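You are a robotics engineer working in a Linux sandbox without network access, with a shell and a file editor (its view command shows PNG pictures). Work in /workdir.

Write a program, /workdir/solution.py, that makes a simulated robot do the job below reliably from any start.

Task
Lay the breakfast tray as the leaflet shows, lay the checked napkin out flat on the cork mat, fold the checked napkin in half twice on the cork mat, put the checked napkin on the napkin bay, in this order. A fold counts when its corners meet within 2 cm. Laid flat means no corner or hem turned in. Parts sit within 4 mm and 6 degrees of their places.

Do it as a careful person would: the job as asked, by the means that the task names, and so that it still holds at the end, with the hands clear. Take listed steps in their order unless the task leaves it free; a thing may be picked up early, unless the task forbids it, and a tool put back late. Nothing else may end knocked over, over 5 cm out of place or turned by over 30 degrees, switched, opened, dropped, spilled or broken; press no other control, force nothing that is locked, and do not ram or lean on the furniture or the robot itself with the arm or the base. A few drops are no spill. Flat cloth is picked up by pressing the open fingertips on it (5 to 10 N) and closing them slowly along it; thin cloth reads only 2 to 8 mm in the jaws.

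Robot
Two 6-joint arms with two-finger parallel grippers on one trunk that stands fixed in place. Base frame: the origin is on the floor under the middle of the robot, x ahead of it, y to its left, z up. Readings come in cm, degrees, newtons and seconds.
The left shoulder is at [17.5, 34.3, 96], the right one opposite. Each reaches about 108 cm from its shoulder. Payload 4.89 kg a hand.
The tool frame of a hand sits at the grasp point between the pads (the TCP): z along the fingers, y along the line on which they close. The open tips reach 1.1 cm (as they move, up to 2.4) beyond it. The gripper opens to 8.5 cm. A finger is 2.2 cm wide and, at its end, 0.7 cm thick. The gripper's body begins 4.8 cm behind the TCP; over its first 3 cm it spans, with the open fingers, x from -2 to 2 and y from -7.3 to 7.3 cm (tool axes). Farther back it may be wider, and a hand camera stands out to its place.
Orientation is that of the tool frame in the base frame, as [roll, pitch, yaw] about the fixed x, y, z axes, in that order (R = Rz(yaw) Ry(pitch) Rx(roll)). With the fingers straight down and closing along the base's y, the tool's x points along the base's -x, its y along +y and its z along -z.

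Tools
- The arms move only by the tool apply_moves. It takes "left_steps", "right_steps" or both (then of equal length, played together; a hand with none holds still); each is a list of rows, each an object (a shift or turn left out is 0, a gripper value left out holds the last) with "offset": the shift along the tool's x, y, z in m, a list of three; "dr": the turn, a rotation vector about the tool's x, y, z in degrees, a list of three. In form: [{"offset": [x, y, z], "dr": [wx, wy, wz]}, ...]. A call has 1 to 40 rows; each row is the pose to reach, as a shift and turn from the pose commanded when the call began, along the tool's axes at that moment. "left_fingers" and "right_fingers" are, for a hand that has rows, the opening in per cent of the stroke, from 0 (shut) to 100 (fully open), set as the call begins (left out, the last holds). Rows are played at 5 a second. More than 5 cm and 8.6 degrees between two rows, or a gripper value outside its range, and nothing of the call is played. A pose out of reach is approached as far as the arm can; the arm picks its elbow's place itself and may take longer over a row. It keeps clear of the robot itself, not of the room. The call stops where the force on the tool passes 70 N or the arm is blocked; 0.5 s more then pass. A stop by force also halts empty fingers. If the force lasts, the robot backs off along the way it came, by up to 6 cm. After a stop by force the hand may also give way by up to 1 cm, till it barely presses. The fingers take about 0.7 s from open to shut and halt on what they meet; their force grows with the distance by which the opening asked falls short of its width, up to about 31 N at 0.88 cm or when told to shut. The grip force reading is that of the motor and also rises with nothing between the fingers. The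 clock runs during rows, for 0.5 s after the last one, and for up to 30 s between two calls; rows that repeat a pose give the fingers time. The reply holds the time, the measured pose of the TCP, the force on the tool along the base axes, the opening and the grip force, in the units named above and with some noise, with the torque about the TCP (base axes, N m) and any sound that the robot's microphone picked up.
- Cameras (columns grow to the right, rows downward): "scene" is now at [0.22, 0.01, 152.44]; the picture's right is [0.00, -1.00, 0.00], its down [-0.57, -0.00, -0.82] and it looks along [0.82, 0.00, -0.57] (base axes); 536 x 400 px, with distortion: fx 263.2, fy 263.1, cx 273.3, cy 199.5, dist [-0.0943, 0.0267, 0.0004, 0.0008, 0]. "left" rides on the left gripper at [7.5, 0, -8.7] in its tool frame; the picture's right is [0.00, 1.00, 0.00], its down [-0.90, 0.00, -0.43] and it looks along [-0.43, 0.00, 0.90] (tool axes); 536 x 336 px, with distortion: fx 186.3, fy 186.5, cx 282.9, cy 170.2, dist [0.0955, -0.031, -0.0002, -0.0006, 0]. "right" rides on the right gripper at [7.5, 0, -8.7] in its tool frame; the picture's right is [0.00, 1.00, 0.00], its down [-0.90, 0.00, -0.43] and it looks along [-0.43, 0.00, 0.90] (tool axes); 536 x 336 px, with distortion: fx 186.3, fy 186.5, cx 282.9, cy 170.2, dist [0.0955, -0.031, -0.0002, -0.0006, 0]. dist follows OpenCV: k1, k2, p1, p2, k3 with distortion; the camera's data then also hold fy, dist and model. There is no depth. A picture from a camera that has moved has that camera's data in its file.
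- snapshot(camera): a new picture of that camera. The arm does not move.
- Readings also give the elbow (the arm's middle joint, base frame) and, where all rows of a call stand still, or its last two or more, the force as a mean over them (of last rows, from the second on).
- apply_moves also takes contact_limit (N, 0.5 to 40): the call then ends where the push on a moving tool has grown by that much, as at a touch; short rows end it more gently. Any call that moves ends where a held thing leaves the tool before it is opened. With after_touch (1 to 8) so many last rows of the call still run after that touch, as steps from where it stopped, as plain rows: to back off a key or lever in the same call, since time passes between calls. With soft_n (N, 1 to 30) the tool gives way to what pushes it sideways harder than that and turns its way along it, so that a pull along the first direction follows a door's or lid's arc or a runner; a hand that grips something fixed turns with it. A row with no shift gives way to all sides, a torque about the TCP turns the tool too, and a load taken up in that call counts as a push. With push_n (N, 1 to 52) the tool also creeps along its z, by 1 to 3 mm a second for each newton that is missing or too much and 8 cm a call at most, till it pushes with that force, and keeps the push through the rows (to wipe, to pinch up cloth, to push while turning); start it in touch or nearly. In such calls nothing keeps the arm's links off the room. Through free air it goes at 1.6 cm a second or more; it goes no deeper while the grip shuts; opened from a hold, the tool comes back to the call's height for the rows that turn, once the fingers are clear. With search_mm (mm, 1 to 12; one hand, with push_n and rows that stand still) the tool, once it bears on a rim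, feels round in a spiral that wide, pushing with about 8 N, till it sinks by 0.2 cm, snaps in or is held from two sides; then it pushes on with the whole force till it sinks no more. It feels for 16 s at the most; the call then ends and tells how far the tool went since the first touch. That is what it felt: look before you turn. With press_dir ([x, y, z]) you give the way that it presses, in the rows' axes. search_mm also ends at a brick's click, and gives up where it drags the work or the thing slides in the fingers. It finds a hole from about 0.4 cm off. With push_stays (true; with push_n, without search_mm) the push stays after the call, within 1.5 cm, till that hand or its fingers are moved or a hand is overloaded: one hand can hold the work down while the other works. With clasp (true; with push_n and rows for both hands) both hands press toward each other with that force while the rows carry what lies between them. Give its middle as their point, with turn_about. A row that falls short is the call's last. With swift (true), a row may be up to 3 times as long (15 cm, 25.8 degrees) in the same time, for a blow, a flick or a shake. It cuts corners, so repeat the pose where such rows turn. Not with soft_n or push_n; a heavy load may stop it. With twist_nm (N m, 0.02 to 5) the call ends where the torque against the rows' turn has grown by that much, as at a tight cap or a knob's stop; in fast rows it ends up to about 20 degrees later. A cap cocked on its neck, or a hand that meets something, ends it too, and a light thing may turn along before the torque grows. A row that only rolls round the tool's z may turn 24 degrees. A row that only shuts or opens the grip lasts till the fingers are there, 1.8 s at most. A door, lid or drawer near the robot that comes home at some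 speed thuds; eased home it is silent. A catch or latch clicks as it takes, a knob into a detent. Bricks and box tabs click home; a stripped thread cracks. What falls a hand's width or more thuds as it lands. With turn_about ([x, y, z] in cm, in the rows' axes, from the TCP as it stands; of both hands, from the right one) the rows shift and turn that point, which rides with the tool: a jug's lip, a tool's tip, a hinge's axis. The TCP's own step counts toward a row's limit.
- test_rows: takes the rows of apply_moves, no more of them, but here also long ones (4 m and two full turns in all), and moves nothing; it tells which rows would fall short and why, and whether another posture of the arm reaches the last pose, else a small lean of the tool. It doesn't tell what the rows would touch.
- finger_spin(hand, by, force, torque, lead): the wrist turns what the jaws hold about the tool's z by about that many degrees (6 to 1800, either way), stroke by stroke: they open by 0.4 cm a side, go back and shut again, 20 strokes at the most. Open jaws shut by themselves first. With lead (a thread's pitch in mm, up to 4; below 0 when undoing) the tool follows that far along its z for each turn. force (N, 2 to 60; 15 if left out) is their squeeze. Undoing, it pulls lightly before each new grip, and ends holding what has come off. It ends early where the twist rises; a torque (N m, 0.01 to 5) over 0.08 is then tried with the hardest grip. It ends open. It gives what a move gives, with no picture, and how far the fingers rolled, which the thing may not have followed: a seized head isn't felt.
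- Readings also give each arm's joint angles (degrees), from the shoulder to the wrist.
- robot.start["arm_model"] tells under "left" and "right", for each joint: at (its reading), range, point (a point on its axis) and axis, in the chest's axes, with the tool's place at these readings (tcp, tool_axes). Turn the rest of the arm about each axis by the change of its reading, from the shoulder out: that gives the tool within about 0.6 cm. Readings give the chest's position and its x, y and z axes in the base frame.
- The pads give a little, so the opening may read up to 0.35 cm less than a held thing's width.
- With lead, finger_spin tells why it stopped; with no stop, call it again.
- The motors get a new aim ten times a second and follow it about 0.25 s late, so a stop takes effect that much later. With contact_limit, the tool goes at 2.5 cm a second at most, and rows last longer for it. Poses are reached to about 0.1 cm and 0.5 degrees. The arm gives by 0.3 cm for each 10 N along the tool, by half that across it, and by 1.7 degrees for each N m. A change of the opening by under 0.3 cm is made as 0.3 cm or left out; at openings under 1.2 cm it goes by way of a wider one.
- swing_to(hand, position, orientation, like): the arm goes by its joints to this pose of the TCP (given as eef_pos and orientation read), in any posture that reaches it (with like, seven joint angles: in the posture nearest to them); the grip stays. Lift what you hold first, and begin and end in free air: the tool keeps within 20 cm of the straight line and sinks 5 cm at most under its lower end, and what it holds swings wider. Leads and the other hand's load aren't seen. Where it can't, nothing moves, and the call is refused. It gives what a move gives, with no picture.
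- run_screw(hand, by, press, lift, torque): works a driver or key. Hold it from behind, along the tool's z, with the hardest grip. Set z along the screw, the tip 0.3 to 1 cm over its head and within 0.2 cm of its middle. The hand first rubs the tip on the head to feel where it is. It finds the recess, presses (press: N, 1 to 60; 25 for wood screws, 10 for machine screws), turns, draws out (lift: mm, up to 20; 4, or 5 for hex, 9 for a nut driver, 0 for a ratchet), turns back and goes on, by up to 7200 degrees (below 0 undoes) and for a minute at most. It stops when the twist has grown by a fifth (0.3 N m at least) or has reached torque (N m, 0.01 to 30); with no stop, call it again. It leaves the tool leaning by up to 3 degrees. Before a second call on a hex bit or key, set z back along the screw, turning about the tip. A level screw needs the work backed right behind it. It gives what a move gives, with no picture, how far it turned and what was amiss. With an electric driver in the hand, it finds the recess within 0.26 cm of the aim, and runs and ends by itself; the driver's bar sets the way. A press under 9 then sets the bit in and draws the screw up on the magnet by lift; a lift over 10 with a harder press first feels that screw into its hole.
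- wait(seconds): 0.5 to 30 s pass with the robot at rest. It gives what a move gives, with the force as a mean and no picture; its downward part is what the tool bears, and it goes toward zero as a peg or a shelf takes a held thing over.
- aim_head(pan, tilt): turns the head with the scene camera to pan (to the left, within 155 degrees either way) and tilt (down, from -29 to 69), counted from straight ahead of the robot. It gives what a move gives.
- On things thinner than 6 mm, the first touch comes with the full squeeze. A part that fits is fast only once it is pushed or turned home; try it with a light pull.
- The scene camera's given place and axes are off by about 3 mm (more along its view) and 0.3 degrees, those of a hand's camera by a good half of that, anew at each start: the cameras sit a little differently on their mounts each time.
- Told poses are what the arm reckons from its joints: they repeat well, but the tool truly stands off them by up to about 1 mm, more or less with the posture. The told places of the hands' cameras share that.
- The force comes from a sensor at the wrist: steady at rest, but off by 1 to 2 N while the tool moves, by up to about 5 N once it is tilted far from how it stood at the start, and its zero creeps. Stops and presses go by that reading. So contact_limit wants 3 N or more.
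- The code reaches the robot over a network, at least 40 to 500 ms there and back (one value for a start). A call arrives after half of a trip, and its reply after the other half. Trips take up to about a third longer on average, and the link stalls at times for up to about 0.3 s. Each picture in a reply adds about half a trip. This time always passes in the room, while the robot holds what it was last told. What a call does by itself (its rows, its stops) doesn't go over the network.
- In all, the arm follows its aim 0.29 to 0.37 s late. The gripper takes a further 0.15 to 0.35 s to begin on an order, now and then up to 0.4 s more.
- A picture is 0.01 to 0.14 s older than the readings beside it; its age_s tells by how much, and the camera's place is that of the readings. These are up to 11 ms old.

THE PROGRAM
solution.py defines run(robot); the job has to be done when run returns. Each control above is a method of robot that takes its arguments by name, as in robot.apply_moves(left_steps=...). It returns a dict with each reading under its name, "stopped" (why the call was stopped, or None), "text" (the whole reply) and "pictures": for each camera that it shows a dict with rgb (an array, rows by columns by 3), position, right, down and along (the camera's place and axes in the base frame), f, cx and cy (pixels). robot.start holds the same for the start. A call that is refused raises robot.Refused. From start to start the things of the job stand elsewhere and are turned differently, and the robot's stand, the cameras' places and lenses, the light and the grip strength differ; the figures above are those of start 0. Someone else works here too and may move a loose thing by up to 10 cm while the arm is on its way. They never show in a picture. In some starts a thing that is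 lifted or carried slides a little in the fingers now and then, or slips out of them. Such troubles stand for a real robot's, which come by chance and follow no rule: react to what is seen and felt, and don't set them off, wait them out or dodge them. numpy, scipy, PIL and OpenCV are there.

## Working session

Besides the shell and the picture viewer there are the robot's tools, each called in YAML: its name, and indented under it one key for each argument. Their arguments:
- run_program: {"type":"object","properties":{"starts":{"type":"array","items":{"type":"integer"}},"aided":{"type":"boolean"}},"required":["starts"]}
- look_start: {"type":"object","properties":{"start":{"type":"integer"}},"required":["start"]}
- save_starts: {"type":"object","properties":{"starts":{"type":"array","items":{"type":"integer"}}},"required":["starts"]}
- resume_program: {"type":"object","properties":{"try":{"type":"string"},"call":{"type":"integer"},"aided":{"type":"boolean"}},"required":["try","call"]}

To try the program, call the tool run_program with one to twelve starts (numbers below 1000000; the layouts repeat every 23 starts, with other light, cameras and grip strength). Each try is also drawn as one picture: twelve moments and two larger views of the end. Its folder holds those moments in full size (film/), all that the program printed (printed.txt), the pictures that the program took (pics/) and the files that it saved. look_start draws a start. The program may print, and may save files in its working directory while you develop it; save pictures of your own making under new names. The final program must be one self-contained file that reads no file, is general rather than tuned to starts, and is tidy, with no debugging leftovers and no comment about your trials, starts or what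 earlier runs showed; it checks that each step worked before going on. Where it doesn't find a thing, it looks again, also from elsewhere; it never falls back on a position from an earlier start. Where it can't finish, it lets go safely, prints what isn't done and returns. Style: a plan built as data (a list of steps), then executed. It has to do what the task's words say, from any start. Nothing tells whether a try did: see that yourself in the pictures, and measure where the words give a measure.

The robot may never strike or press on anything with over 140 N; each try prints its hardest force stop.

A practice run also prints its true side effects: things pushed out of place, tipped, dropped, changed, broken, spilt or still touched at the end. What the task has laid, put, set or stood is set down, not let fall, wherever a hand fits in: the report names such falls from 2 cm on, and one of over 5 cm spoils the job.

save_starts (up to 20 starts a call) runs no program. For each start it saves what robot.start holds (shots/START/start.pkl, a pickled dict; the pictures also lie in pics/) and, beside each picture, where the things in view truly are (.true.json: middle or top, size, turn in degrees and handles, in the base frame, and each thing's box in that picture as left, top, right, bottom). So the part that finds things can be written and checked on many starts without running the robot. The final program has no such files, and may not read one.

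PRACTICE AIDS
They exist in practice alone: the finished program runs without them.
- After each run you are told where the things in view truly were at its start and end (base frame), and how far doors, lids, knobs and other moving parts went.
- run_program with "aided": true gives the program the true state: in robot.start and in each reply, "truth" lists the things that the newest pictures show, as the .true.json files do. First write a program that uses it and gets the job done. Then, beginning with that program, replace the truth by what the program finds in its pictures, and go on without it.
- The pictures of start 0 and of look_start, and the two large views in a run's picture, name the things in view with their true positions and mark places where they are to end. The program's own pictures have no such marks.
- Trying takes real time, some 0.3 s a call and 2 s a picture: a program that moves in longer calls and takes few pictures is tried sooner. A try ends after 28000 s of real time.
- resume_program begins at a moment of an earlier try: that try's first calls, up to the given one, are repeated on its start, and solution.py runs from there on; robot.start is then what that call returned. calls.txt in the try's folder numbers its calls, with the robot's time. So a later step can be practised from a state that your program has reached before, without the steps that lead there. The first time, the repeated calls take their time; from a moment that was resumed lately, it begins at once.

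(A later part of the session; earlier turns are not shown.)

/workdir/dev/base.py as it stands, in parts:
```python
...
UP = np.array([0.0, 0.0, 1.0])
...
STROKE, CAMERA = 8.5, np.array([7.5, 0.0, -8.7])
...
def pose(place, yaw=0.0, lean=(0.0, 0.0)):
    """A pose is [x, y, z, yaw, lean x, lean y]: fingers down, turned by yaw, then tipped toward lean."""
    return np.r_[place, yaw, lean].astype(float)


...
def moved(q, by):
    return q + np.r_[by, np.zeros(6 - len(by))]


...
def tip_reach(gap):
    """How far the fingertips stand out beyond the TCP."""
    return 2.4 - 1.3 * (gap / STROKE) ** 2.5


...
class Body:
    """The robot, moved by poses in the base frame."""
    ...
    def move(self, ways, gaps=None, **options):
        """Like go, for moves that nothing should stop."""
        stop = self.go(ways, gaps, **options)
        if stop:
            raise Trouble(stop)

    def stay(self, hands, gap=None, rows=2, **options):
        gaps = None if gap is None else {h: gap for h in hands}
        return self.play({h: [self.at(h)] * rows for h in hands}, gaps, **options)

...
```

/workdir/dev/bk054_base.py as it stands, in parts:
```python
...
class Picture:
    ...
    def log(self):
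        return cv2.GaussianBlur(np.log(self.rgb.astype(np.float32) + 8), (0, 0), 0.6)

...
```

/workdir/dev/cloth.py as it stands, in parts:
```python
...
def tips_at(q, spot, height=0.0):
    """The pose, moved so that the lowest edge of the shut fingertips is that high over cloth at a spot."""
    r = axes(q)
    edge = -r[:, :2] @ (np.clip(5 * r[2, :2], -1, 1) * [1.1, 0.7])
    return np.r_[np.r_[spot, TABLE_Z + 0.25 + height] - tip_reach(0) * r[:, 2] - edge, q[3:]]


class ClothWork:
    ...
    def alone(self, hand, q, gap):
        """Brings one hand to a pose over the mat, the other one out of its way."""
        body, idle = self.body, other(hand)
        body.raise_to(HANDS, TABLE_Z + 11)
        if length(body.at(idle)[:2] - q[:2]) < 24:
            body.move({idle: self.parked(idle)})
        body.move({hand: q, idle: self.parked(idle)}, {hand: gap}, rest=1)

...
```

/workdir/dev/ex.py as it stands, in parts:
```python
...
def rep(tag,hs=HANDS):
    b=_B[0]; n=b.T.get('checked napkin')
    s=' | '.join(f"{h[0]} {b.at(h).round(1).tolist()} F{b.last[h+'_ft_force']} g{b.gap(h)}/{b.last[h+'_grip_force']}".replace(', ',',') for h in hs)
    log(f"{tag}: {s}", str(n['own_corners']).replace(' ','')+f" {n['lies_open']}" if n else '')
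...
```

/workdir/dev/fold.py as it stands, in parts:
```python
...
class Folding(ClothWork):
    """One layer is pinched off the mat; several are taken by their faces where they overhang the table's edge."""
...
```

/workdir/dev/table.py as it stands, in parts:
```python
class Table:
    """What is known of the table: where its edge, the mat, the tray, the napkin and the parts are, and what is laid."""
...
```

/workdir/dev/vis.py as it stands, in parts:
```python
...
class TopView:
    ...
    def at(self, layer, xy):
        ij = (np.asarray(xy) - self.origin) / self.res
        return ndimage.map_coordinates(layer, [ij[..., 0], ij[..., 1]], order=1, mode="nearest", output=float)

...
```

```bash
cd /workdir/runs; sed -n '/^\[258/,/^\[49/p' 058_start319/log.txt | grep -vE "stop:|pushed|shut|line " | sed 's/  */ /g' | cut -c1-330 | head -44; echo; sed -n '/^\[765/,/^\[79/p' 058_start324/log.txt | cut -c1-260; echo;  sed -n '/^\[84/,/^\[127/p' 058_start322/log.txt | cut -c1-300
```

```text
[258.6 c112] corner 2 [0.59, 0.34, 0.27] [ 66.8 -26.4]: [[98.1,-24.7,75.0],[97.7,5.2,75.2],[66.9,5.1,74.1],[67.1,-25.9,74.1]] 0.99
[258.6 c112] DONE lay the napkin out flat: [[98.1,-24.7,75.0],[97.7,5.2,75.2],[66.9,5.1,74.1],[67.1,-25.9,74.1]] 0.99
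[265.1 c115] SEE planar 43.6 3d 43.6 980 0.7 [-0.6 0.2 0.3 0.5] [-0.2 0.6 0.6 -0.3] [66.8 5.3] [ 66.8 -26.1]: [[98.1,-24.7,75.0],[97.7,5.2,75.2],[66.9,5.1,74.1],[67.1,-25.9,74.1]] 0.99
[286.2 c123] pinched: l [82.4,3.4,77.6,-89.2,-0.1,0.2] F[0.1,-0.1,0.6] g0.21/26.8 | r [82.8,-23.4,77.6,90.7,0.3,0.0] F[-0.4,-0.1,-0.3] g0.24/2.4 [[96.9,-25.0,75.0],[96.2,5.4,75.2],[68.4,5.0,74.1],[68.7,-25.9,74.1]] 0.9
[296.4 c126] laid: l [79.0,5.4,77.7,-89.9,-21.0,0.4] F[0.0,0.8,0.9] g0.21/26.6 | r [79.1,-21.4,77.8,90.1,-21.1,-0.5] F[-0.1,-0.5,0.4] g0.24/2.6 [[64.1,-23.6,74.1],[63.8,7.8,74.1],[64.2,7.2,74.4],[64.2,-23.5,74.2]] 0.49
[300.8 c128] DONE fold the napkin in half: [[64.1,-23.6,74.1],[63.8,7.8,74.1],[64.1,7.2,74.4],[64.2,-23.5,74.2]] 0.5
[309.6 c132] SEE planar 31.4 3d 31.4 487 0.2 [ 0.2 -0.3 0.4 -0.3] [0.2 0.1 0.5 0. ] [64.2 7.4] [ 64.3 -24.1]: [[64.1,-23.6,74.1],[63.8,7.8,74.1],[64.1,7.2,74.4],[64.2,-23.5,74.2]] 0.5
[309.6 c132] STRIP: [[64.1,-23.6,74.1],[63.8,7.8,74.1],[64.1,7.2,74.4],[64.2,-23.5,74.2]] 0.5
[324.0 c137] DONE turn the folded napkin: [[64.2,7.5,74.1],[95.2,8.8,74.1],[94.7,8.4,74.5],[64.3,7.4,74.2]] 0.51
[329.1 c140] SEE planar 31.0 3d 31.0 487 2.0 [-0.4 -0.4 -0. 0.4] [0.1 0.2 0.1 0.3] [64.5 7.6] [64.6 -8. ]: [[64.2,7.5,74.1],[95.2,8.8,74.1],[94.7,8.4,74.5],[64.3,7.4,74.2]] 0.51
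[329.1 c140] hem [4.45, -0.35] 2.0 31.1
[343.8 c148] SEE planar 31.1 3d 31.1 486 0.2 [-0.4 0.3 -0.1 0.1] [ 0.1 0.9 -0. 0.1] [60.7 7.9] [61. -7.7]: [[61.4,7.7,73.0],[92.1,8.1,74.1],[91.6,7.7,74.4],[61.0,7.6,73.6]] 0.51
[343.8 c148] hem [0.92, -0.03] 0.2 31.1
[358.1 c156] SEE planar 31.1 3d 31.1 485 0.2 [-0.4 0.4 -0.1 0.2] [ 0.1 0.9 -0. 0.2] [60.7 7.9] [61. -7.7]: [[61.4,7.7,73.0],[92.1,8.1,74.1],[91.6,7.7,74.4],[61.0,7.6,73.6]] 0.51
[358.1 c156] hem [1.02, -0.02] 0.2 31.1
[372.4 c164] SEE planar 31.1 3d 31.1 486 0.2 [-0.4 0.4 -0.1 0.2] [0.1 0.9 0. 0.2] [60.7 7.9] [61. -7.7]: [[61.4,7.7,73.0],[92.1,8.1,74.1],[91.6,7.7,74.4],[61.0,7.6,73.6]] 0.51
[372.4 c164] hem [1.03, -0.03] 0.2 31.1
[386.7 c172] SEE planar 30.1 3d 30.2 467 -0.3 [-0.4 -0.4 -0. -1.8] [0. 1.3 0.1 0.1] [60.5 8. ] [61.8 -7.7]: [[62.0,7.6,71.9],[91.1,7.9,74.1],[90.5,7.5,74.4],[61.0,7.5,72.0]] 0.49
[386.7 c172] hem [-0.13, 0.01] -0.3 31.1
[399.6 c175] scooped: l [60.0,6.1,76.6,-100.4,78.6,-17.2] F[-1.2,-1.8,-0.4] g4.65/0.0 | r [60.0,-6.0,76.5,100.0,78.6,16.6] F[-0.5,-1.3,-0.9] g4.65/0.0 [[62.1,7.2,74.3],[91.1,7.9,74.1],[90.5,7.5,74.4],[59.9,6.9,74.4]] 0.49
[403.9 c179] taken: l [59.4,6.0,74.9,-100.3,78.6,-17.0] F[-0.9,-1.6,0.2] g0.24/27.2 | r [59.3,-6.0,75.0,100.3,78.2,17.0] F[0.1,-0.8,-0.5] g0.93/26.8 [[61.8,7.1,74.4],[90.9,7.8,74.1],[90.3,7.4,74.4],[59.8,7.4,74.8]] 0.5
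[411.1 c181] TROUBLE fold the napkin in half again the fingers do not hold 2 layers
[415.4 c183] let go: l [56.8,7.4,96.5,-93.8,34.3,-12.9] F[-0.8,-1.4,0.6] g3.03/0.1 | r [56.8,-7.4,96.5,93.6,35.0,12.8] F[1.4,-0.1,-0.7] g3.0/0.1 [[62.0,7.1,72.2],[90.9,7.8,74.1],[90.3,7.4,74.4],[60.6,7.5,72.2]] 0.5
[423.3 c186] SEE planar 30.3 3d 30.4 469 -0.3 [-0.4 -0.8 -0. -1.3] [-0.1 1. 0.4 0.2] [60.4 7.9] [61.3 -7.8]: [[62.0,7.1,72.2],[90.9,7.8,74.1],[90.3,7.4,74.4],[60.6,7.5,72.2]] 0.5
[423.3 c186] hem [-0.34, -0.1] -0.3 31.1
[436.3 c189] scooped: l [59.9,5.9,76.5,-99.8,78.4,-17.0] F[-1.0,-1.9,0.0] g4.65/0.1 | r [59.9,-6.1,76.5,99.9,78.4,16.9] F[-0.2,-1.4,-0.7] g4.59/0.0 [[62.0,7.0,73.5],[90.9,7.8,74.1],[90.3,7.4,74.4],[60.6,7.4,73.8]] 0.51
[440.6 c193] taken: l [59.3,6.0,74.9,-100.2,78.3,-16.8] F[-0.9,-2.3,0.5] g0.24/27.0 | r [59.3,-6.1,75.0,99.9,78.4,16.9] F[0.5,-1.6,-0.3] g0.24/26.5 [[61.9,7.2,74.4],[90.9,7.8,74.1],[90.3,7.4,74.4],[59.8,7.6,74.8]] 0.5
[447.8 c195] TROUBLE fold the napkin in half again the fingers do not hold 2 layers
[451.9 c197] let go: l [56.8,7.4,96.5,-93.8,34.9,-13.2] F[-0.8,-2.4,0.1] g2.97/0.1 | r [56.8,-7.5,96.5,93.6,34.5,12.7] F[1.3,0.3,-0.9] g3.0/0.2 [[62.0,7.0,72.3],[90.9,7.8,74.1],[90.3,7.4,74.4],[60.6,7.5,72.1]] 0.5
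[459.9 c200] SEE planar 30.3 3d 30.4 468 -0.3 [-0.3 -0.7 -0. -1.3] [-0. 1.1 0.5 0.1] [60.5 7.9] [61.2 -7.8]: [[62.0,7.0,72.3],[90.9,7.8,74.1],[90.3,7.4,74.4],[60.6,7.5,72.1]] 0.5
[459.9 c200] hem [-0.34, -0.11] -0.3 31.1
[473.0 c203] scooped: l [59.9,5.9,76.5,-100.2,78.5,-17.0] F[-0.6,-1.8,-0.4] g4.65/0.0 | r [59.9,-6.2,76.6,100.1,78.4,17.0] F[-0.3,-1.7,-0.8] g4.59/0.1 [[62.1,6.9,73.5],[90.9,7.8,74.1],[90.3,7.4,74.4],[60.7,7.4,73.9]] 0.5
[477.3 c207] taken: l [59.4,5.8,75.0,-100.2,78.4,-17.0] F[-0.2,-1.9,0.0] g0.24/26.8 | r [59.3,-6.1,74.9,99.9,78.4,16.8] F[-0.2,-1.3,0.3] g0.24/27.3 [[62.0,7.0,74.5],[90.9,7.8,74.1],[90.3,7.4,74.4],[60.0,7.5,74.9]] 0.5
[484.4 c209] TROUBLE fold the napkin in half again the fingers do not hold 2 layers
[488.5 c211] let go: l [56.9,7.4,96.5,-93.4,34.6,-12.9] F[-0.8,-2.1,0.7] g3.0/0.1 | r [56.8,-7.6,96.5,93.7,34.6,12.7] F[1.0,0.3,-0.1] g2.97/0.0 [[62.0,6.9,72.3],[90.9,7.8,74.1],[90.3,7.4,74.4],[60.6,7.5,72.2]] 0.5
[496.7 c215] survey 474: [[62.0,6.9,72.3],[90.9,7.8,74.1],[90.3,7.4,74.4],[60.6,7.5,72.2]] 0.5

[765.2 c379] survey 391:  [[90.6,-23.6,74.3],[85.5,-7.1,74.1],[90.0,11.6,74.2],[98.9,5.3,76.0]] 0.39
[765.2 c379] quad
[765.2 c379] open heap 1.3
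[769.6 c382] aim right [90.06, 11.4] 0.86 [([89.99, 11.55], np.float64(1.0))]
[773.0 c384] pushed: r [90.4,10.3,76.6,9.3,25.7,4.6] F[-1.4,-0.7,5.0] g3.4/0.2 [[90.6,-23.6,74.3],[85.5,-7.1,74.1],[90.2,11.6,74.2],[99.0,5.3,75.9]] 0.39
[775.3 c385] shut: r [90.5,10.3,76.7,9.3,25.9,4.5] F[-1.6,-1.1,7.1] g0.12/23.5 [[90.7,-22.5,74.3],[85.2,-6.1,74.1],[90.5,10.3,74.2],[98.8,6.4,75.9]] 0.38
[776.2 c386] pinched: r [90.4,10.3,77.7,9.3,25.6,4.5] F[-0.5,-0.7,0.5] g0.12/23.7 [[90.7,-22.5,74.3],[85.2,-6.1,74.1],[90.5,10.3,75.2],[98.8,6.4,76.0]] 0.38
[784.8 c388]    stop: stopped in row 29 (right hand): the held thing left the tool; the commanded pose is now the measured one
[784.8 c388] TROUBLE stopped in row 29 (right hand): the held thing left the tool; the commanded pose is now the measured one
[788.6 c390] let go: l [57.8,28.8,105.0,0.1,0.3,-0.1] F[-0.1,0.0,0.2] g2.97/0.1 | r [94.6,-22.2,86.0,45.2,2.1,0.3] F[-0.2,-0.3,0.3] g2.99/0.1 [[59.6,-17.2,0.1],[70.3,-15.3,1.7],[55.0,8.4,0.2],[64.2,-11.9,0.8]] 0.33
[790.9 c392] survey 0:  [[59.6,-17.2,0.1],[70.3,-15.3,1.7],[55.0,8.4,0.2],[64.2,-11.9,0.8]] 0.33

[84.7 c38] survey 788:  [[68.6,-17.2,74.1],[78.8,12.4,74.1],[90.3,2.7,74.1],[96.9,-25.8,75.1]] 0.8
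[84.7 c38] quad
[95.0 c41] aim left [78.47, 12.4] 0.97 [([78.54, 12.58], np.float64(0.98))]
[95.0 c42] aim right [68.32, -17.08] 0.92 [([68.74, -17.51], np.float64(0.98))]
[101.3 c45] pushed: l [78.8,10.1,76.3,-155.8,0.2,-0.2] F[0.5,1.9,4.3] g3.48/0.4 | r [70.4,-15.6,76.3,115.9,0.4,-0.3] F[-0.2,-1.8,6.4] g3.48/0.6 [[68.8,-15.9,74.1],[78.2,11.4,74.2],[90.3,2.6,74.1],[96.7,-25.8,75.1]] 0.78
[104.2 c46] shut: l [78.7,10.0,76.5,-155.7,0.4,-0.4] F[0.0,-0.2,5.4] g0.16/42.7 | r [70.5,-15.5,76.5,116.1,0.5,-0.4] F[0.7,-0.1,5.8] g0.08/39.4 [[70.3,-15.2,74.1],[78.7,10.0,74.3],[90.2,2.7,74.1],[96.1,-25.3,75.1]] 0.78
[105.3 c47] pinched: l [78.7,10.0,77.6,-155.8,0.2,-0.2] F[0.1,0.1,-0.9] g0.16/42.8 | r [70.4,-15.6,77.6,116.1,0.4,-0.5] F[-0.3,-0.1,-0.9] g0.08/38.7 [[70.2,-15.1,75.2],[78.7,10.0,75.3],[90.2,2.7,74.1],[95.9,-25.3,75.1]] 0.79
[109.3 c48]    stop: stopped in row 17 (right hand): the held thing left the tool; the commanded pose is now the measured one
[109.3 c48] TROUBLE stopped in row 17 (right hand): the held thing left the tool; the commanded pose is now the measured one
[119.7 c52] let go: l [87.5,-10.0,84.5,-32.7,17.1,-10.7] F[-0.9,0.8,-0.9] g2.96/0.0 | r [58.3,-43.3,104.9,-0.1,-0.1,0.2] F[-0.2,0.4,-0.5] g3.04/0.3 [[69.8,-13.7,74.1],[90.0,-12.5,76.4],[61.4,-7.4,74.0],[62.7,-0.5,67.6]] 0.42
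[127.3 c56] survey 369:  [[69.8,-13.7,74.1],[90.0,-12.5,76.4],[61.4,-7.4,74.0],[62.7,-0.5,67.6]] 0.42
```

```bash
cd /workdir/runs; python3 - <<'E'
import glob,re,collections
N=collections.Counter(); S=[]
for f in sorted(glob.glob('0[3-5]*_start*/log.txt')):
    last=None
    for l in open(f):
        if '] pinched:' in l:
            g=re.findall(r'([lr]) \[[^\]]*\] F\[[^\]]*\] g([\d.]+)/([\d.]+)',l); last=g
            for h,a,b in g: N[round(float(a)/0.04)*0.04]+=1
        if 'stop:' in l and 'left the tool' in l and last:
            print(f[:13],l[:60].strip(),last); last=None
        if 'TROUBLE' in l and 'not in the fingers' in l and last:
            print(f[:13],'NIF',l[:50].strip(),last); last=None
        if 'let go' in l: last=None
print(sorted((round(k,2),v) for k,v in N.items()))
E
grep -l "on the floor" */printed.txt 2>/dev/null | head
```

```text
032_start6/lo [113.0 c56]    stop: stopped in row 9 (right hand): the held [('l', '0.16', '39.1'), ('r', '0.08', '38.7')]
041_start5/lo [40.3 c20]    stop: stopped in row 1 (left hand): the held t [('r', '0.2', '23.0')]
047_start6/lo [122.5 c57]    stop: stopped in row 1 (left hand): the held [('r', '0.19', '39.1')]
049_start245/ [336.4 c174]    stop: stopped in row 1 (left hand): the held [('l', '0.0', '28.2'), ('r', '0.0', '25.9')]
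049_start248/ NIF [486.1 c263] TROUBLE fold the napkin in half again [('l', '0.21', '22.6'), ('r', '0.21', '23.6')]
049_start248/ [859.8 c450]    stop: stopped in row 1 (left hand): the held [('r', '0.17', '24.0')]
051_start279/ [464.7 c218]    stop: stopped in row 1 (right hand): the hel [('r', '0.0', '27.3')]
051_start279/ [477.0 c226]    stop: stopped in row 6 (right hand): the hel [('r', '0.08', '34.7')]
051_start285/ [73.8 c34]    stop: stopped in row 1 (left hand): the held t [('l', '0.0', '0.6')]
051_start286/ [151.4 c69]    stop: stopped in row 4 (left hand): the held [('l', '0.15', '15.7'), ('r', '0.2', '20.6')]
052_start291/ NIF [304.6 c137] TROUBLE the napkin is not in the fing [('l', '0.22', '22.9'), ('r', '0.14', '1.1')]
053_start300/ NIF [215.8 c104] TROUBLE relay the napkin is not in th [('l', '0.21', '6.4'), ('r', '0.73', '13.6')]
053_start307/ [34.2 c18]    stop: stopped in row 3 (right hand): the held [('r', '0.15', '44.5')]
053_start314/ [101.8 c50]    stop: stopped in row 21 (right hand): the hel [('r', '0.07', '33.0')]
053_start317/ [44.5 c25]    stop: stopped in row 1 (left hand): the held t [('r', '0.16', '27.8')]
058_start319/ [69.3 c29]    stop: stopped in row 1 (left hand): the held t [('r', '0.15', '26.9')]
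058_start322/ [109.3 c48]    stop: stopped in row 17 (right hand): the hel [('l', '0.16', '42.8'), ('r', '0.08', '38.7')]
058_start322/ [423.5 c173]    stop: stopped in row 5 (right hand): the hel [('l', '0.23', '13.2')]
058_start324/ [784.8 c388]    stop: stopped in row 29 (right hand): the he [('r', '0.12', '23.7')]
[(0.0, 61), (0.08, 6), (0.12, 12), (0.16, 461), (0.2, 447), (0.24, 75), (0.28, 22), (0.32, 7), (0.36, 9), (0.4, 3), (0.48, 1), (0.52, 1), (0.6, 1), (0.64, 1), (0.68, 1), (0.72, 2), (0.76, 1), (0.88, 3), (0.92, 1), (4.16, 1), (7.2, 1), (8.44, 1), (8.52, 1)]
```

```bash
cd /workdir/runs; python3 - <<'E'
import glob,re,collections
for f in sorted(glob.glob('04[5-9]_start*/log.txt')+glob.glob('05*_start*/log.txt')):
    out=[]; line=False
    for l in open(f):
        if '] line ' in l: line=True
        g=re.findall(r'g([\d.]+)/([\d.]+)',l)
        if '] pinched:' in l and line: out.append('P'+','.join(a for a,b in g)); line=False
        if '] taken:' in l: out.append(('T2:' if len(g)==2 else 'T4:')+','.join(a for a,b in g)+'/'+g[0][1][:2])
        if 'do not hold' in l: out.append('X')
    if out: print(f[:12],' '.join(out))
E
```

```text
047_start19/ T2:0.16,0.16/19
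049_start230 P0.19,0.19 T2:0.24,0.17/23 T4:0.31/22
049_start231 P0.15,0.15 T2:0.19,0.19/38 T4:0.15/38
049_start232 P0.2,0.2 T2:0.2,0.2/24 T4:0.33/24
049_start233 P0.17,0.2 T2:0.88,0.2/27 T4:0.31/27
049_start234 P0.15,0.15 T2:0.18,0.18/42 T4:0.3/42
049_start235 P0.17,0.17 T2:0.2,0.2/44 P0.2,0.2 T2:0.2,0.17/44 T4:0.27/43
049_start236 P0.0,0.0 P0.17,0.0 P0.0 P0.0,0.0 P0.0,0.0 P0.2,0.0
049_start237 P0.2,0.16 T2:0.2,0.2/29 T4:0.28/29
049_start243 P0.2,0.2 T2:0.2,0.2/25 T4:0.28/25
049_start245 P0.0,0.0 P0.0,0.0 P0.0,0.0 P0.0,0.0 P0.0,0.0 P0.0,0.0 P0.0,0.15 P0.0 P0.21
049_start248 P0.21,0.21 T2:0.0,0.0/17 T2:0.0,0.0/19 T2:0.0,0.0/19 P0.21,0.21 T2:0.21,0.21/23 T4:0.27/23
049_start249 P0.2,0.15 T2:0.2,0.2/33 T4:0.28/33
050_start259 P0.21,0.21 T2:0.21,0.21/28 T4:0.33/27
050_start261 P0.2,0.2 T2:0.2,0.2/31 T4:0.33/32
050_start262 P0.19,0.19 T2:0.19,0.19/36 T4:0.29/37
050_start263 P0.17,0.17 T2:0.21,0.21/45 T4:0.27/44
050_start264 P0.2,0.2 T2:0.2,0.2/33 T4:0.29/33
050_start265 P0.2,0.2 T2:0.2,0.2/20 T4:0.32/20
050_start268 P0.21,0.21 T2:0.21,0.21/27 T4:0.32/27
050_start269 P0.2,0.2 T2:0.2,0.2/36 T4:0.28/36
050_start271 P0.19,0.15 T2:0.19,0.19/43 T4:0.27/42
050_start274 P0.21,0.21 T2:0.21,0.21/37 T4:0.29/37
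050_start275 P0.15,0.15 T2:0.2,0.2/40 T4:0.28/41
051_start276 P0.2,0.2
051_start277 P0.2,0.2
051_start278 P0.21,0.15
051_start279 P0.2,0.2
051_start280 P0.2,0.2
051_start282 P0.17,0.2
051_start283 P0.17,0.17
051_start284 P0.2,0.2
051_start285 P0.21,0.16
051_start286 P0.2,0.2
051_start287 P0.21,0.21 P0.21,0.21
052_start288 P0.2,0.2 T2:0.2,0.2/37 T4:0.31/36
052_start289 P0.2,0.15 T2:0.2,0.2/42 T4:0.28/41
052_start290 P0.2,0.2 T2:0.2,0.2/42 T4:0.27/42
052_start292 P0.2,0.2 T2:0.2,0.2/22 T4:0.33/22
052_start293 P0.16,0.16 T2:0.21,0.21/44 T4:0.29/43
052_start294 P0.21,0.21 T2:0.21,0.21/37 T4:0.27/38
052_start295 P0.2,0.2 T2:0.2,0.2/31 T4:0.32/31
052_start296 P0.19,0.19 T2:0.19,0.19/37 T4:0.29/38
052_start297 P0.19,0.19 T2:0.19,0.19/36 T4:0.28/37
052_start298 P0.17,0.17 T2:0.2,0.2/39 T4:0.26/39
052_start299 P0.2,0.2 T2:0.2,0.2/19 T4:0.33/19
058_start318 P0.16,0.2 T2:0.2,0.2/44 T4:0.29/45 P0.16,0.16 T2:0.2,0.2/44
058_start319 P0.21,0.24 T2:0.24,0.93/27 X T2:0.24,0.24/27 X T2:0.24,0.24/26 X P0.21,0.21
058_start320 P0.21,0.21 T2:0.21,0.21/26 T4:0.27/26
058_start321 P0.19,0.19 T2:0.19,0.19/30 T4:0.27/31 P0.19,0.19 T2:0.19,0.19/30 T4:0.27/30
058_start323 P0.26,0.16 T2:0.19,0.19/40 T4:0.29/40 P0.19,0.16 T2:0.19,0.19/40 T4:0.29/41
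058_start324 P0.21,0.21 T2:0.21,0.21/24 T4:0.32/23 P0.16,0.21 T2:0.21,0.21/23 T4:0.32/24
058_start325 P0.19,0.19 T2:0.19,0.19/33 T4:0.28/33 P0.15,0.15 T2:0.19,0.19/34
058_start327 P0.2,0.2 T2:0.2,0.2/25 T4:0.27/26 P0.2,0.2 T2:0.2,0.2/25 T4:0.27/26
058_start328 P0.2,0.2 T2:0.2,0.2/25 T4:0.33/24 P0.0,0.0 P0.2,0.0 P0.0
058_start329 P0.2,0.2 T2:0.2,0.2/22 T4:0.32/22 P0.2,0.2 T2:0.2,0.2/23 T4:0.28/23
```

```bash
cd /workdir/runs; python3 - <<'E'
import glob,re,collections
for f in sorted(glob.glob('05[0-9]_start*/log.txt')):
    out=[]
    for l in open(f):
        m=re.search(r'\] hem \[([-\d.]+), ([-\d.]+)\] ([-\d.]+)',l)
        if m: out.append(m.group(1))
        if '] taken:' in l or 'does not slide' in l: out.append('|')
    if out: print(f[:12],' '.join(out))
E
sed -n 138,175p 058_start319/calls.txt | cut -c1-200 | head -20; sed -n '/^\[690/,/^\[776/p;' 058_start319/log.txt | head -3; grep -E "^\[7[0-7]" 058_start319/log.txt | cut -c1-260
```

```text
050_start259 4.02 0.28 | 5.0 -0.05 |
050_start261 3.99 0.09 | 5.67 -0.05 |
050_start262 3.99 0.03 | 6.32 -0.04 |
050_start263 3.83 0.45 0.02 | 5.62 -0.0 |
050_start264 3.88 0.03 | 5.66 -0.11 |
050_start265 3.7 0.19 | 5.61 0.05 |
050_start268 3.97 0.1 | 6.54 -0.2 |
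050_start269 3.89 0.14 | 6.03 -0.08 |
050_start271 4.13 0.0 | 6.49 -0.04 |
050_start274 4.08 0.13 | 5.46 0.02 |
050_start275 3.78 -0.06 | 6.3 -0.01 |
052_start288 3.96 -0.01 | 6.0 -0.04 |
052_start289 4.03 -0.0 | 6.36 -0.04 |
052_start290 4.18 0.06 | 6.13 -0.09 |
052_start292 3.96 0.06 | 6.56 -0.03 |
052_start293 4.09 -0.03 | 5.93 0.15 |
052_start294 4.04 -0.09 | 6.66 -0.07 |
052_start295 3.89 0.19 | 5.42 -0.03 |
052_start296 4.14 0.17 | 6.34 -0.04 |
052_start297 4.09 0.24 | 5.62 -0.05 |
052_start298 3.9 0.01 | 6.03 -0.03 |
052_start299 3.95 -0.01 | 6.31 -0.03 |
058_start318 4.09 0.15 | 5.79 -0.02 | 4.12 0.12 | 5.9
058_start319 4.45 0.92 1.02 1.03 -0.13 | -0.34 | -0.34 | 4.35 1.67 1.65 1.41 1.43 |
058_start320 4.17 0.15 | 6.18 -0.06 |
058_start321 4.35 0.02 | 6.69 -0.14 | 4.11 1.82 0.74 0.07 | 6.6 0.31 -0.17 |
058_start323 4.14 0.08 | 6.32 -0.13 | 4.23 0.17 | 5.49 -0.04 |
058_start324 4.07 -0.0 | 6.22 0.02 | 4.12 0.26 | 4.5 -0.12 |
058_start325 3.65 0.13 | 6.43 -0.16 | 3.89 0.04 |
058_start327 4.16 0.08 | 5.81 0.09 | 4.09 0.03 | 6.97 -0.08 |
058_start328 3.99 0.14 | 7.19 -0.04 |
058_start329 3.95 0.04 | 6.12 -0.16 | 3.95 0.15 | 5.87 0.01 |
138 325.2 s apply_moves
139 329.1 s apply_moves
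140 329.5 s snapshot
141 332.7 s apply_moves
142 334.8 s apply_moves
143 336.6 s apply_moves
144 338.7 s apply_moves
145 340.1 s apply_moves
146 341.4 s apply_moves
147 343.8 s apply_moves
148 344.2 s snapshot
149 347.5 s apply_moves
150 349.6 s apply_moves
151 351.4 s apply_moves
152 352.9 s apply_moves
153 354.3 s apply_moves
154 355.6 s apply_moves
155 358.1 s apply_moves
156 358.4 s snapshot
157 362.0 s apply_moves
[75.4 c32] pushed: l [85.9,2.8,76.4,-24.0,0.3,-0.3] F[-1.5,0.6,7.7] g3.39/0.9 [[69.3,-12.1,74.1],[59.7,-4.9,71.1],[87.4,4.2,74.0],[94.6,-23.0,76.6]] 0.75
[77.8 c33] shut: l [85.9,2.7,76.5,-24.0,0.5,0.1] F[0.1,-1.4,7.3] g0.15/26.6 [[69.8,-10.7,74.1],[59.6,-3.3,72.2],[86.8,2.6,74.0],[94.6,-22.9,76.6]] 0.74
[701.0 c296] DONE turn the folded napkin:  [[95.1,11.0,74.2],[64.1,10.1,74.3],[64.0,10.0,74.7],[94.7,10.8,75.0]] 0.51
[706.1 c299] SEE planar 31.1 3d 31.1 488 1.5 [-0.1  0.  -0.4  0.3] [ 0.4  0.4 -0.   0.1] [64.2 10.2] [64.6 -5.1]:  [[95.1,11.0,74.2],[64.1,10.1,74.3],[64.0,10.0,74.7],[94.7,10.8,75.0]] 0.51
[706.1 c299] hem [4.35, 2.41] 1.5 31.19
[721.0 c307] SEE planar 31.2 3d 31.2 477 1.0 [-0.   0.2 -0.4  0.7] [0.2 1.6 0.5 0.1] [61.3  8.7] [61.6 -6.7]:  [[92.5,9.2,74.2],[61.4,8.6,74.2],[61.3,8.6,74.6],[92.1,9.0,75.1]] 0.5
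[721.0 c307] hem [1.67, 0.85] 1.0 31.19
[735.5 c315] SEE planar 31.2 3d 31.2 476 1.0 [-0.   0.3 -0.4  0.6] [0.4 1.6 0.3 0.1] [61.3  8.7] [61.6 -6.7]:  [[92.5,9.2,74.2],[61.4,8.6,74.2],[61.3,8.6,74.6],[92.1,9.0,75.1]] 0.5
[735.5 c315] hem [1.65, 0.85] 1.0 31.19
[750.1 c323] SEE planar 31.2 3d 31.2 478 0.8 [-0.   0.3 -0.4  0.6] [0.4 1.6 0.1 0.1] [61.   8.6] [61.3 -6.7]:  [[92.3,9.0,74.2],[61.2,8.6,74.0],[61.1,8.5,74.5],[91.9,8.8,75.1]] 0.51
[750.1 c323] hem [1.41, 0.78] 0.8 31.19
[764.4 c331] SEE planar 31.2 3d 31.2 478 0.8 [-0.2  0.3 -0.2  0.6] [ 0.4  1.6  0.2 -0. ] [61.1  8.6] [61.3 -6.9]:  [[92.3,9.0,74.2],[61.2,8.6,74.0],[61.1,8.5,74.5],[91.9,8.8,75.1]] 0.51
[764.4 c331] hem [1.43, 0.87] 0.8 31.19
[775.1 c336] TROUBLE fold the napkin in half again the napkin does not slide to the table's edge
[779.4 c338] let go: l [67.0,-0.1,88.2,-0.9,0.0,0.1] F[-0.2,-0.9,1.0] g3.0/0.1 | r [58.4,-42.9,104.9,-0.2,0.2,-0.2] F[0.6,0.0,0.2] g3.0/0.1 [[92.2,9.0,74.2],[61.1,8.5,74.0],[61.0,8.5,74.5],[91.8,8.8,75.1]] 0.51
```

```bash
cd /workdir/dev; grep -E "at face|boards" ../runs/058_start319/log.txt | cut -c1-100; cat > x5.py <<'E'

def run(robot):
    body, table = Body(robot), Table()
    table.mat=np.array([85.,-7]); table.tray=np.array([85,27.5,0.]); table.edge=62.2; table.napkin=np.array([76.,0])
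    F=Folding(body,table)
    def slide(start,d,push,gap=STROKE,yaw=0,step=1.2):
        q=tips_at(pose(np.zeros(3),yaw),np.array(start,float)); hand='left'
        F.alone(hand, moved(q, 7*UP), gap)
        body.move({hand: moved(q, (0.5-tip_reach(0)+tip_reach(gap))*UP)}, step=2, rest=1); rep(f'--- {start} {d} push {push} gap {gap} yaw {yaw} above',[hand])
        body.stay([hand], rows=4, push_n=push); rep('pressed',[hand])
        body.move({hand: moved(body.at(hand),d)}, step=step, rest=1, push_n=push); rep('slid',[hand]); log(body.last['text'][:200].replace('\n',' / '))
        body.move({hand: moved(body.at(hand), 6*UP)}); rep('up',[hand])
    slide([67.9,0],[-1.1,0],5)
    slide([67.9,0],[1.1,0],5)
    slide([67.9,0],[-1.1,0],9)
    slide([67.9,0],[1.1,0],9)
    slide([70,0],[-1.1,0],5)
    slide([70,0],[1.1,0],5)
    slide([67.9,0],[-1.1,0],2.5)
    slide([67.9,0],[1.1,0],2.5)
E
./mk.sh base.py vis.py see.py ex.py dv.py table.py tray.py cloth.py fold.py plan.py x5.py
```

```text
[9.5 c5] boards [85.25, 27.5, 0.0] [85.5, -7.0, 0.0]
[20.4 c8] at face 62.14 True:  [[84.8,-6.1,74.1],[89.3,-18.0,74.3],[89.4,-2.3,76.9],[89.7,4.5,74.1]]
```

resume_program:
  try: "058_start319"
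  call: 148
  aided: true

```text
start 319: the program ran to its end; ended at 420 s after 47 calls; force stops 0; side effects: none; picture: runs/059_start319/film.png
truly, at the start (base frame, cm): juice glass middle [97.9, 49.9, 78.2], turned 2.0 degrees; salt shaker middle [93.1, 43.3, 77.6], turned 2.0 degrees; marmalade pot middle [87.4, 49.8, 76.6], turned 2.0 degrees; egg cup middle [77.2, 49.8, 76.3], turned 2.0 degrees; marmalade pot lid middle [82.1, 43.8, 75.8], turned 2.0 degrees; boiled egg middle [70.6, 43.7, 77.5], turned 2.0 degrees; checked napkin middle [90.1, -8.4, 76.0], its own corners [[84.8, -6.1, 74.1], [89.3, -18.0, 74.3], [89.4, -2.3, 76.9], [89.7, 4.5, 74.1]], 20% lying open; cork mat top [85.0, -7.0, 74.0], turned -90.0 degrees; napkin bay top [76.6, 27.5, 74.6], turned -90.0 degrees
truly, at the end (base frame, cm): juice glass middle [97.9, 49.9, 78.2], turned 2.0 degrees; salt shaker middle [93.1, 43.3, 77.6], turned 2.0 degrees; marmalade pot middle [87.4, 49.8, 76.6], turned 2.0 degrees; egg cup middle [77.2, 49.8, 76.3], turned 2.0 degrees; marmalade pot lid middle [82.1, 43.8, 75.8], turned 2.0 degrees; boiled egg middle [70.6, 43.7, 77.5], turned 2.0 degrees; checked napkin middle [76.5, 0.4, 74.1], its own corners [[61.4, 7.7, 73.2], [92.0, 8.0, 74.1], [91.5, 7.6, 74.5], [61.2, 7.6, 73.7]], 51% lying open; cork mat top [85.0, -7.0, 74.0], turned -90.0 degrees; napkin bay top [76.6, 27.5, 74.6], turned -90.0 degrees; breakfast tray middle [85.0, 27.5, 74.9], turned -90.0 degrees; crank tray middle [99.0, -7.5, 50.6], turned -90.0 degrees
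```

```bash
cd /workdir/runs; cut -c1-250 059_start319/log.txt | sed 's/  */ /g'
```

```text
[349.0 c2] --- [67.9, 0] [-1.1, 0] push 5 gap 8.5 yaw 0 above: l [67.9,-0.0,75.9,0.1,0.2,-0.1] F[-0.2,-0.1,0.9] g8.52/0.0 [[61.4,7.7,73.0],[92.1,8.1,74.1],[91.6,7.7,74.4],[61.0,7.6,73.6]] 0.51
[350.8 c3] pressed: l [67.9,-0.0,75.5,0.1,0.2,-0.1] F[-0.1,-0.6,1.2] g8.52/0.1 [[61.4,7.7,73.0],[92.1,8.1,74.1],[91.6,7.7,74.4],[61.0,7.6,73.6]] 0.51
[352.2 c4] slid: l [66.8,-0.0,75.3,0.1,0.2,-0.1] F[-0.1,-0.5,1.0] g8.52/0.0 [[61.4,7.7,73.0],[92.1,8.1,74.1],[91.6,7.7,74.4],[61.0,7.6,73.6]] 0.51
[352.2 c4] t: 352.2 / left_eef_pos: [66.81, -0.01, 75.3] / left_orientation: [-179.9, 0.2, -179.9] / left_ft_force: [-0.1, -0.5, 1.0] / left_moment: [0.07, -0.01, -0.03] / left_finger_gap: 8.52 / left_grip_force: 0.0 / left_j
[353.7 c5] up: l [66.8,0.0,81.3,0.1,0.2,-0.1] F[-0.5,-0.7,0.5] g8.52/0.1 [[61.4,7.7,73.0],[92.1,8.1,74.1],[91.6,7.7,74.4],[61.0,7.6,73.6]] 0.51
[358.4 c8] --- [67.9, 0] [1.1, 0] push 5 gap 8.5 yaw 0 above: l [67.9,-0.0,75.9,0.1,-0.3,-0.1] F[-0.4,-0.8,0.8] g8.52/0.0 [[61.4,7.7,73.0],[92.1,8.1,74.1],[91.6,7.7,74.4],[61.0,7.6,73.6]] 0.51
[360.3 c9] pressed: l [67.8,-0.0,75.4,0.1,-0.3,-0.1] F[-0.1,-1.0,1.3] g8.52/0.0 [[61.4,7.7,73.0],[92.1,8.1,74.1],[91.6,7.7,74.4],[61.0,7.6,73.6]] 0.51
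[361.7 c10] slid: l [68.9,-0.0,75.2,0.1,-0.3,-0.1] F[-0.1,0.1,0.8] g8.52/0.5 [[61.5,7.7,73.0],[92.1,8.1,74.1],[91.6,7.7,74.4],[61.1,7.6,73.7]] 0.51
[361.7 c10] t: 361.7 / left_eef_pos: [68.94, -0.02, 75.24] / left_orientation: [-179.9, -0.3, -179.9] / left_ft_force: [-0.1, 0.1, 0.8] / left_moment: [-0.02, -0.02, -0.02] / left_finger_gap: 8.52 / left_grip_force: 0.5 / left
[363.2 c11] up: l [69.0,-0.0,81.3,0.1,-0.2,-0.2] F[-0.5,-0.3,0.1] g8.52/0.1 [[61.5,7.7,73.0],[92.1,8.1,74.1],[91.6,7.7,74.4],[61.1,7.6,73.6]] 0.51
[367.9 c14] --- [67.9, 0] [-1.1, 0] push 9 gap 8.5 yaw 0 above: l [67.9,0.0,75.8,0.1,0.2,0.4] F[-0.6,-0.8,1.2] g8.52/0.0 [[61.5,7.7,73.0],[92.1,8.1,74.1],[91.6,7.7,74.4],[61.1,7.6,73.6]] 0.51
[369.8 c15] pressed: l [68.0,-0.0,75.2,0.0,0.3,0.2] F[-1.2,0.0,9.2] g8.55/0.0 [[61.5,7.7,73.0],[92.1,8.1,74.1],[91.6,7.7,74.4],[61.1,7.6,73.7]] 0.51
[371.2 c16] slid: l [67.0,-0.0,75.2,0.1,0.5,0.2] F[1.3,-1.2,7.9] g8.55/0.3 [[61.4,7.7,72.4],[91.4,8.0,74.1],[90.9,7.6,74.4],[60.6,7.6,72.8]] 0.5
[371.2 c16] t: 371.2 / left_eef_pos: [66.99, -0.04, 75.19] / left_orientation: [179.8, 0.5, -179.9] / left_ft_force: [1.3, -1.2, 7.9] / left_moment: [0.11, -0.07, -0.03] / left_finger_gap: 8.55 / left_grip_force: 0.3 / left_jo
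[372.7 c17] up: l [66.9,0.1,80.8,0.1,0.3,0.4] F[-0.2,-0.8,0.2] g8.52/0.0 [[61.5,7.7,72.2],[91.3,8.0,74.1],[90.7,7.6,74.4],[60.6,7.6,72.6]] 0.49
[377.4 c20] --- [67.9, 0] [1.1, 0] push 9 gap 8.5 yaw 0 above: l [67.9,-0.0,75.8,-0.4,-0.4,-0.1] F[-0.4,-0.2,0.6] g8.52/0.0 [[61.5,7.7,72.2],[91.3,8.0,74.1],[90.7,7.6,74.4],[60.6,7.6,72.6]] 0.49
[379.3 c21] pressed: l [67.9,-0.0,75.2,-0.4,-0.1,0.0] F[-0.8,-0.1,11.1] g8.55/0.3 [[61.5,7.7,72.2],[91.3,8.0,74.1],[90.7,7.6,74.4],[60.6,7.6,72.6]] 0.49
[380.8 c22] slid: l [68.9,-0.1,75.2,-0.4,-0.3,-0.1] F[-2.3,-0.5,9.6] g8.55/0.9 [[61.5,7.6,73.0],[91.6,8.0,74.1],[91.1,7.6,74.5],[61.1,7.5,73.6]] 0.5
[380.8 c22] t: 380.8 / left_eef_pos: [68.92, -0.08, 75.18] / left_orientation: [-179.9, -0.3, 179.6] / left_ft_force: [-2.3, -0.5, 9.6] / left_moment: [0.1, -0.05, -0.02] / left_finger_gap: 8.55 / left_grip_force: 0.9 / left_j
[382.2 c23] up: l [68.9,-0.0,80.8,-0.4,-0.3,-0.1] F[-0.5,-0.1,0.4] g8.52/0.0 [[61.5,7.7,73.0],[91.6,8.0,74.1],[91.1,7.6,74.5],[61.0,7.6,73.6]] 0.51
[386.9 c26] --- [70, 0] [-1.1, 0] push 5 gap 8.5 yaw 0 above: l [70.0,-0.1,75.8,0.1,-0.0,0.0] F[-0.4,-0.5,1.2] g8.52/0.0 [[61.5,7.7,73.0],[91.6,8.0,74.1],[91.1,7.6,74.5],[61.0,7.6,73.6]] 0.51
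[388.8 c27] pressed: l [69.9,-0.1,75.4,0.1,-0.0,0.0] F[-0.4,-0.8,1.4] g8.52/0.0 [[61.5,7.7,73.0],[91.6,8.0,74.1],[91.1,7.6,74.5],[61.0,7.6,73.6]] 0.51
[390.3 c28] slid: l [68.9,-0.1,75.2,0.1,-0.0,0.0] F[-0.2,-0.6,1.0] g8.52/0.3 [[61.4,7.7,73.0],[91.6,8.0,74.1],[91.1,7.6,74.5],[60.9,7.6,73.5]] 0.51
[390.3 c28] t: 390.3 / left_eef_pos: [68.86, -0.06, 75.24] / left_orientation: [180.0, 0.0, -179.9] / left_ft_force: [-0.2, -0.6, 1.0] / left_moment: [0.08, -0.05, -0.01] / left_finger_gap: 8.52 / left_grip_force: 0.3 / left_j
[391.7 c29] up: l [68.9,-0.0,81.2,0.1,-0.0,0.0] F[-0.7,-0.6,0.7] g8.52/0.1 [[61.4,7.7,73.0],[91.6,8.0,74.1],[91.1,7.6,74.5],[60.9,7.6,73.5]] 0.51
[396.5 c32] --- [70, 0] [1.1, 0] push 5 gap 8.5 yaw 0 above: l [70.0,-0.0,75.9,0.1,-0.0,0.0] F[-0.9,-0.6,0.8] g8.52/0.0 [[61.4,7.7,73.0],[91.6,8.0,74.1],[91.1,7.6,74.5],[60.9,7.6,73.5]] 0.51
[398.4 c33] pressed: l [70.0,-0.0,75.4,0.1,-0.0,0.0] F[-0.7,-0.4,0.8] g8.52/0.1 [[61.4,7.7,73.0],[91.6,8.0,74.1],[91.1,7.6,74.5],[60.9,7.6,73.5]] 0.51
[399.8 c34] slid: l [71.1,-0.0,75.2,0.1,-0.1,-0.0] F[-1.3,-0.7,3.0] g8.52/0.5 [[61.3,7.7,73.5],[92.0,8.0,74.1],[91.5,7.6,74.5],[61.2,7.6,73.8]] 0.51
[399.8 c34] t: 399.8 / left_eef_pos: [71.12, -0.01, 75.21] / left_orientation: [180.0, -0.1, -179.9] / left_ft_force: [-1.3, -0.7, 3.0] / left_moment: [0.03, -0.11, -0.04] / left_finger_gap: 8.52 / left_grip_force: 0.5 / left_
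[401.2 c35] up: l [71.1,0.0,81.2,0.1,-0.0,0.0] F[-0.5,0.2,-0.2] g8.52/0.2 [[61.4,7.7,73.2],[92.0,8.0,74.1],[91.5,7.6,74.5],[61.2,7.6,73.7]] 0.51
[405.9 c38] --- [67.9, 0] [-1.1, 0] push 2.5 gap 8.5 yaw 0 above: l [68.0,-0.0,75.8,0.1,-0.1,-0.0] F[-0.3,-0.6,0.5] g8.52/0.1 [[61.4,7.7,73.2],[92.0,8.0,74.1],[91.5,7.6,74.5],[61.2,7.6,73.7]] 0.51
[407.8 c39] pressed: l [67.9,-0.0,75.6,0.1,-0.1,-0.0] F[-0.5,-0.7,0.7] g8.52/0.0 [[61.4,7.7,73.2],[92.0,8.0,74.1],[91.5,7.6,74.5],[61.2,7.6,73.7]] 0.51
[409.2 c40] slid: l [66.8,-0.0,75.4,0.1,-0.0,0.0] F[-0.3,-0.4,0.7] g8.52/0.0 [[61.4,7.7,73.2],[92.0,8.0,74.1],[91.5,7.6,74.5],[61.2,7.6,73.7]] 0.51
[409.2 c40] t: 409.2 / left_eef_pos: [66.79, -0.03, 75.45] / left_orientation: [180.0, 0.0, -179.9] / left_ft_force: [-0.3, -0.4, 0.7] / left_moment: [0.07, -0.05, -0.03] / left_finger_gap: 8.52 / left_grip_force: 0.0 / left_j
[410.7 c41] up: l [66.8,0.0,81.4,0.1,-0.0,0.0] F[-0.2,-0.6,0.4] g8.52/0.1 [[61.4,7.7,73.2],[92.0,8.0,74.1],[91.5,7.6,74.5],[61.2,7.6,73.7]] 0.51
[415.4 c44] --- [67.9, 0] [1.1, 0] push 2.5 gap 8.5 yaw 0 above: l [67.9,0.0,75.9,0.1,0.2,0.1] F[-0.4,-0.8,0.5] g8.52/0.1 [[61.4,7.7,73.2],[92.0,8.0,74.1],[91.5,7.6,74.5],[61.2,7.6,73.7]] 0.51
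[417.3 c45] pressed: l [67.9,0.0,75.5,0.1,0.2,0.1] F[-0.6,-0.9,0.8] g8.52/0.1 [[61.4,7.7,73.2],[92.0,8.0,74.1],[91.5,7.6,74.5],[61.2,7.6,73.7]] 0.51
[418.8 c46] slid: l [69.0,0.0,75.4,0.1,0.2,0.1] F[-0.5,-0.7,0.5] g8.52/0.1 [[61.4,7.7,73.2],[92.0,8.0,74.1],[91.5,7.6,74.5],[61.2,7.6,73.7]] 0.51
[418.8 c46] t: 418.8 / left_eef_pos: [69.01, 0.04, 75.37] / left_orientation: [179.9, 0.2, -179.9] / left_ft_force: [-0.5, -0.7, 0.5] / left_moment: [0.06, -0.09, -0.02] / left_finger_gap: 8.52 / left_grip_force: 0.1 / left_jo
[420.2 c47] up: l [69.0,0.0,81.4,0.1,0.2,0.1] F[0.4,-0.4,0.2] g8.52/0.1 [[61.4,7.7,73.2],[92.0,8.0,74.1],[91.5,7.6,74.5],[61.2,7.6,73.7]] 0.51
```

```bash
cd /workdir/runs; python3 - <<'E'
import glob,re,collections,numpy as np
rows=[]
for f in sorted(glob.glob('05[0-9]_start*/log.txt')+glob.glob('049_start*/log.txt')):
    P=None; line=False
    for l in open(f):
        if '] line ' in l: line=True
        g=re.findall(r'([lr]) \[([^\]]*)\] F\[([^\]]*)\] g([\d.]+)/([\d.]+)',l)
        if '] pushed:' in l: P=g
        if '] shut:' in l: Sh=g
        if '] pinched:' in l and P:
            for p,s,q in zip(P,Sh,g):
                rows.append((f[:12],line,float(p[2].split(',')[2]),float(s[2].split(',')[2]),float(q[2].split(',')[2]),float(q[3]),float(p[3]),np.hypot(*map(float,p[1].split(',')[4:]))))
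            P=None; line=False
for line in (False,True):
  print('line' if line else 'corner')
  for lo,hi in ((-9,1.5),(1.5,3),(3,4.5),(4.5,6),(6,8),(8,30)):
    r=[x for x in rows if x[1]==line and lo<=x[2]-x[4]<hi]
    print(lo,hi,len(r),'miss',sum(x[5]<0.04 for x in r),'weak',sum(0.04<=x[5]<0.13 for x in r))
for x in rows:
    if x[5]<0.13 and not x[0].startswith('049'): print(x)
E
```

```text
corner
-9 1.5 5 miss 0 weak 0
1.5 3 5 miss 0 weak 0
3 4.5 17 miss 1 weak 0
4.5 6 114 miss 3 weak 3
6 8 401 miss 14 weak 6
8 30 145 miss 5 weak 2
line
-9 1.5 0 miss 0 weak 0
1.5 3 0 miss 0 weak 0
3 4.5 0 miss 0 weak 0
4.5 6 8 miss 1 weak 0
6 8 74 miss 23 weak 0
8 30 78 miss 3 weak 0
('050_start267', False, 6.4, 6.4, -0.2, 0.0, 3.4, np.float64(5.67978872846517))
('050_start271', False, 5.5, 8.0, -0.2, 0.0, 3.38, np.float64(0.31622776601683794))
('050_start274', False, 6.7, 6.9, -0.5, 0.0, 3.41, np.float64(0.1414213562373095))
('051_start277', False, 6.2, 7.3, -0.8, 0.12, 3.44, np.float64(34.01940622644669))
('051_start279', False, 9.0, 7.2, -0.4, 0.0, 3.44, np.float64(0.223606797749979))
('051_start279', False, 6.6, 6.5, -0.6, 0.0, 3.39, np.float64(0.8544003745317531))
('051_start279', False, 7.1, 6.7, -1.1, 0.0, 3.39, np.float64(0.31622776601683794))
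('051_start279', False, 7.7, 7.6, -0.5, 0.08, 3.44, np.float64(0.3605551275463989))
('051_start280', False, 5.5, 6.4, -0.3, 0.0, 3.52, np.float64(0.3))
('051_start285', False, 7.0, 6.8, 0.2, 0.0, 3.43, np.float64(0.1))
('051_start285', False, 8.0, 7.0, 0.3, 0.0, 3.41, np.float64(0.1))
('051_start286', False, 6.8, 7.8, -0.6, 0.07, 3.48, np.float64(0.5))
('052_start290', False, 7.8, 7.7, -0.3, 0.12, 3.49, np.float64(5.968249324550709))
('052_start290', False, 5.9, 7.0, -0.1, 0.12, 3.4, np.float64(0.3605551275463989))
('052_start295', False, 7.2, 7.1, -0.5, 0.0, 3.4, np.float64(1.886796226411321))
('052_start297', False, 7.2, 6.5, -0.6, 0.12, 3.41, np.float64(0.3))
('052_start297', False, 7.0, 6.7, -0.2, 0.0, 3.41, np.float64(0.3605551275463989))
('053_start314', False, 6.3, 7.6, -0.4, 0.0, 3.43, np.float64(0.223606797749979))
('053_start314', False, 5.4, 6.0, -0.3, 0.07, 3.43, np.float64(0.1))
('053_start317', False, 7.6, 6.6, -0.4, 0.0, 3.4, np.float64(0.223606797749979))
('058_start319', False, 7.7, 7.0, 0.3, 0.0, 3.48, np.float64(0.2))
('058_start322', False, 6.4, 5.8, -0.9, 0.08, 3.48, np.float64(0.5))
('058_start322', False, 7.8, 7.1, -0.1, 0.12, 3.48, np.float64(0.2))
('058_start322', False, 3.8, 8.0, 0.3, 0.0, 3.48, np.float64(34.10938287333853))
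('058_start324', False, 5.0, 7.1, 0.5, 0.12, 3.4, np.float64(26.108427758101406))
('058_start325', False, 8.2, 7.2, -0.2, 0.0, 3.44, np.float64(0.5))
('058_start327', False, 6.5, 7.2, -0.1, 0.0, 3.4, np.float64(0.4))
('058_start327', False, 7.7, 6.7, -0.2, 0.0, 3.49, np.float64(0.1))
('058_start328', True, 6.2, 8.3, 0.3, 0.0, 2.73, np.float64(20.18043607061057))
('058_start328', True, 6.9, 7.2, 0.1, 0.0, 2.68, np.float64(2.1023796041628637))
('058_start328', True, 10.4, 10.0, -0.7, 0.0, 2.75, np.float64(2.202271554554524))
('058_start328', True, 9.3, 9.3, -0.2, 0.0, 3.48, np.float64(1.4317821063276353))
```

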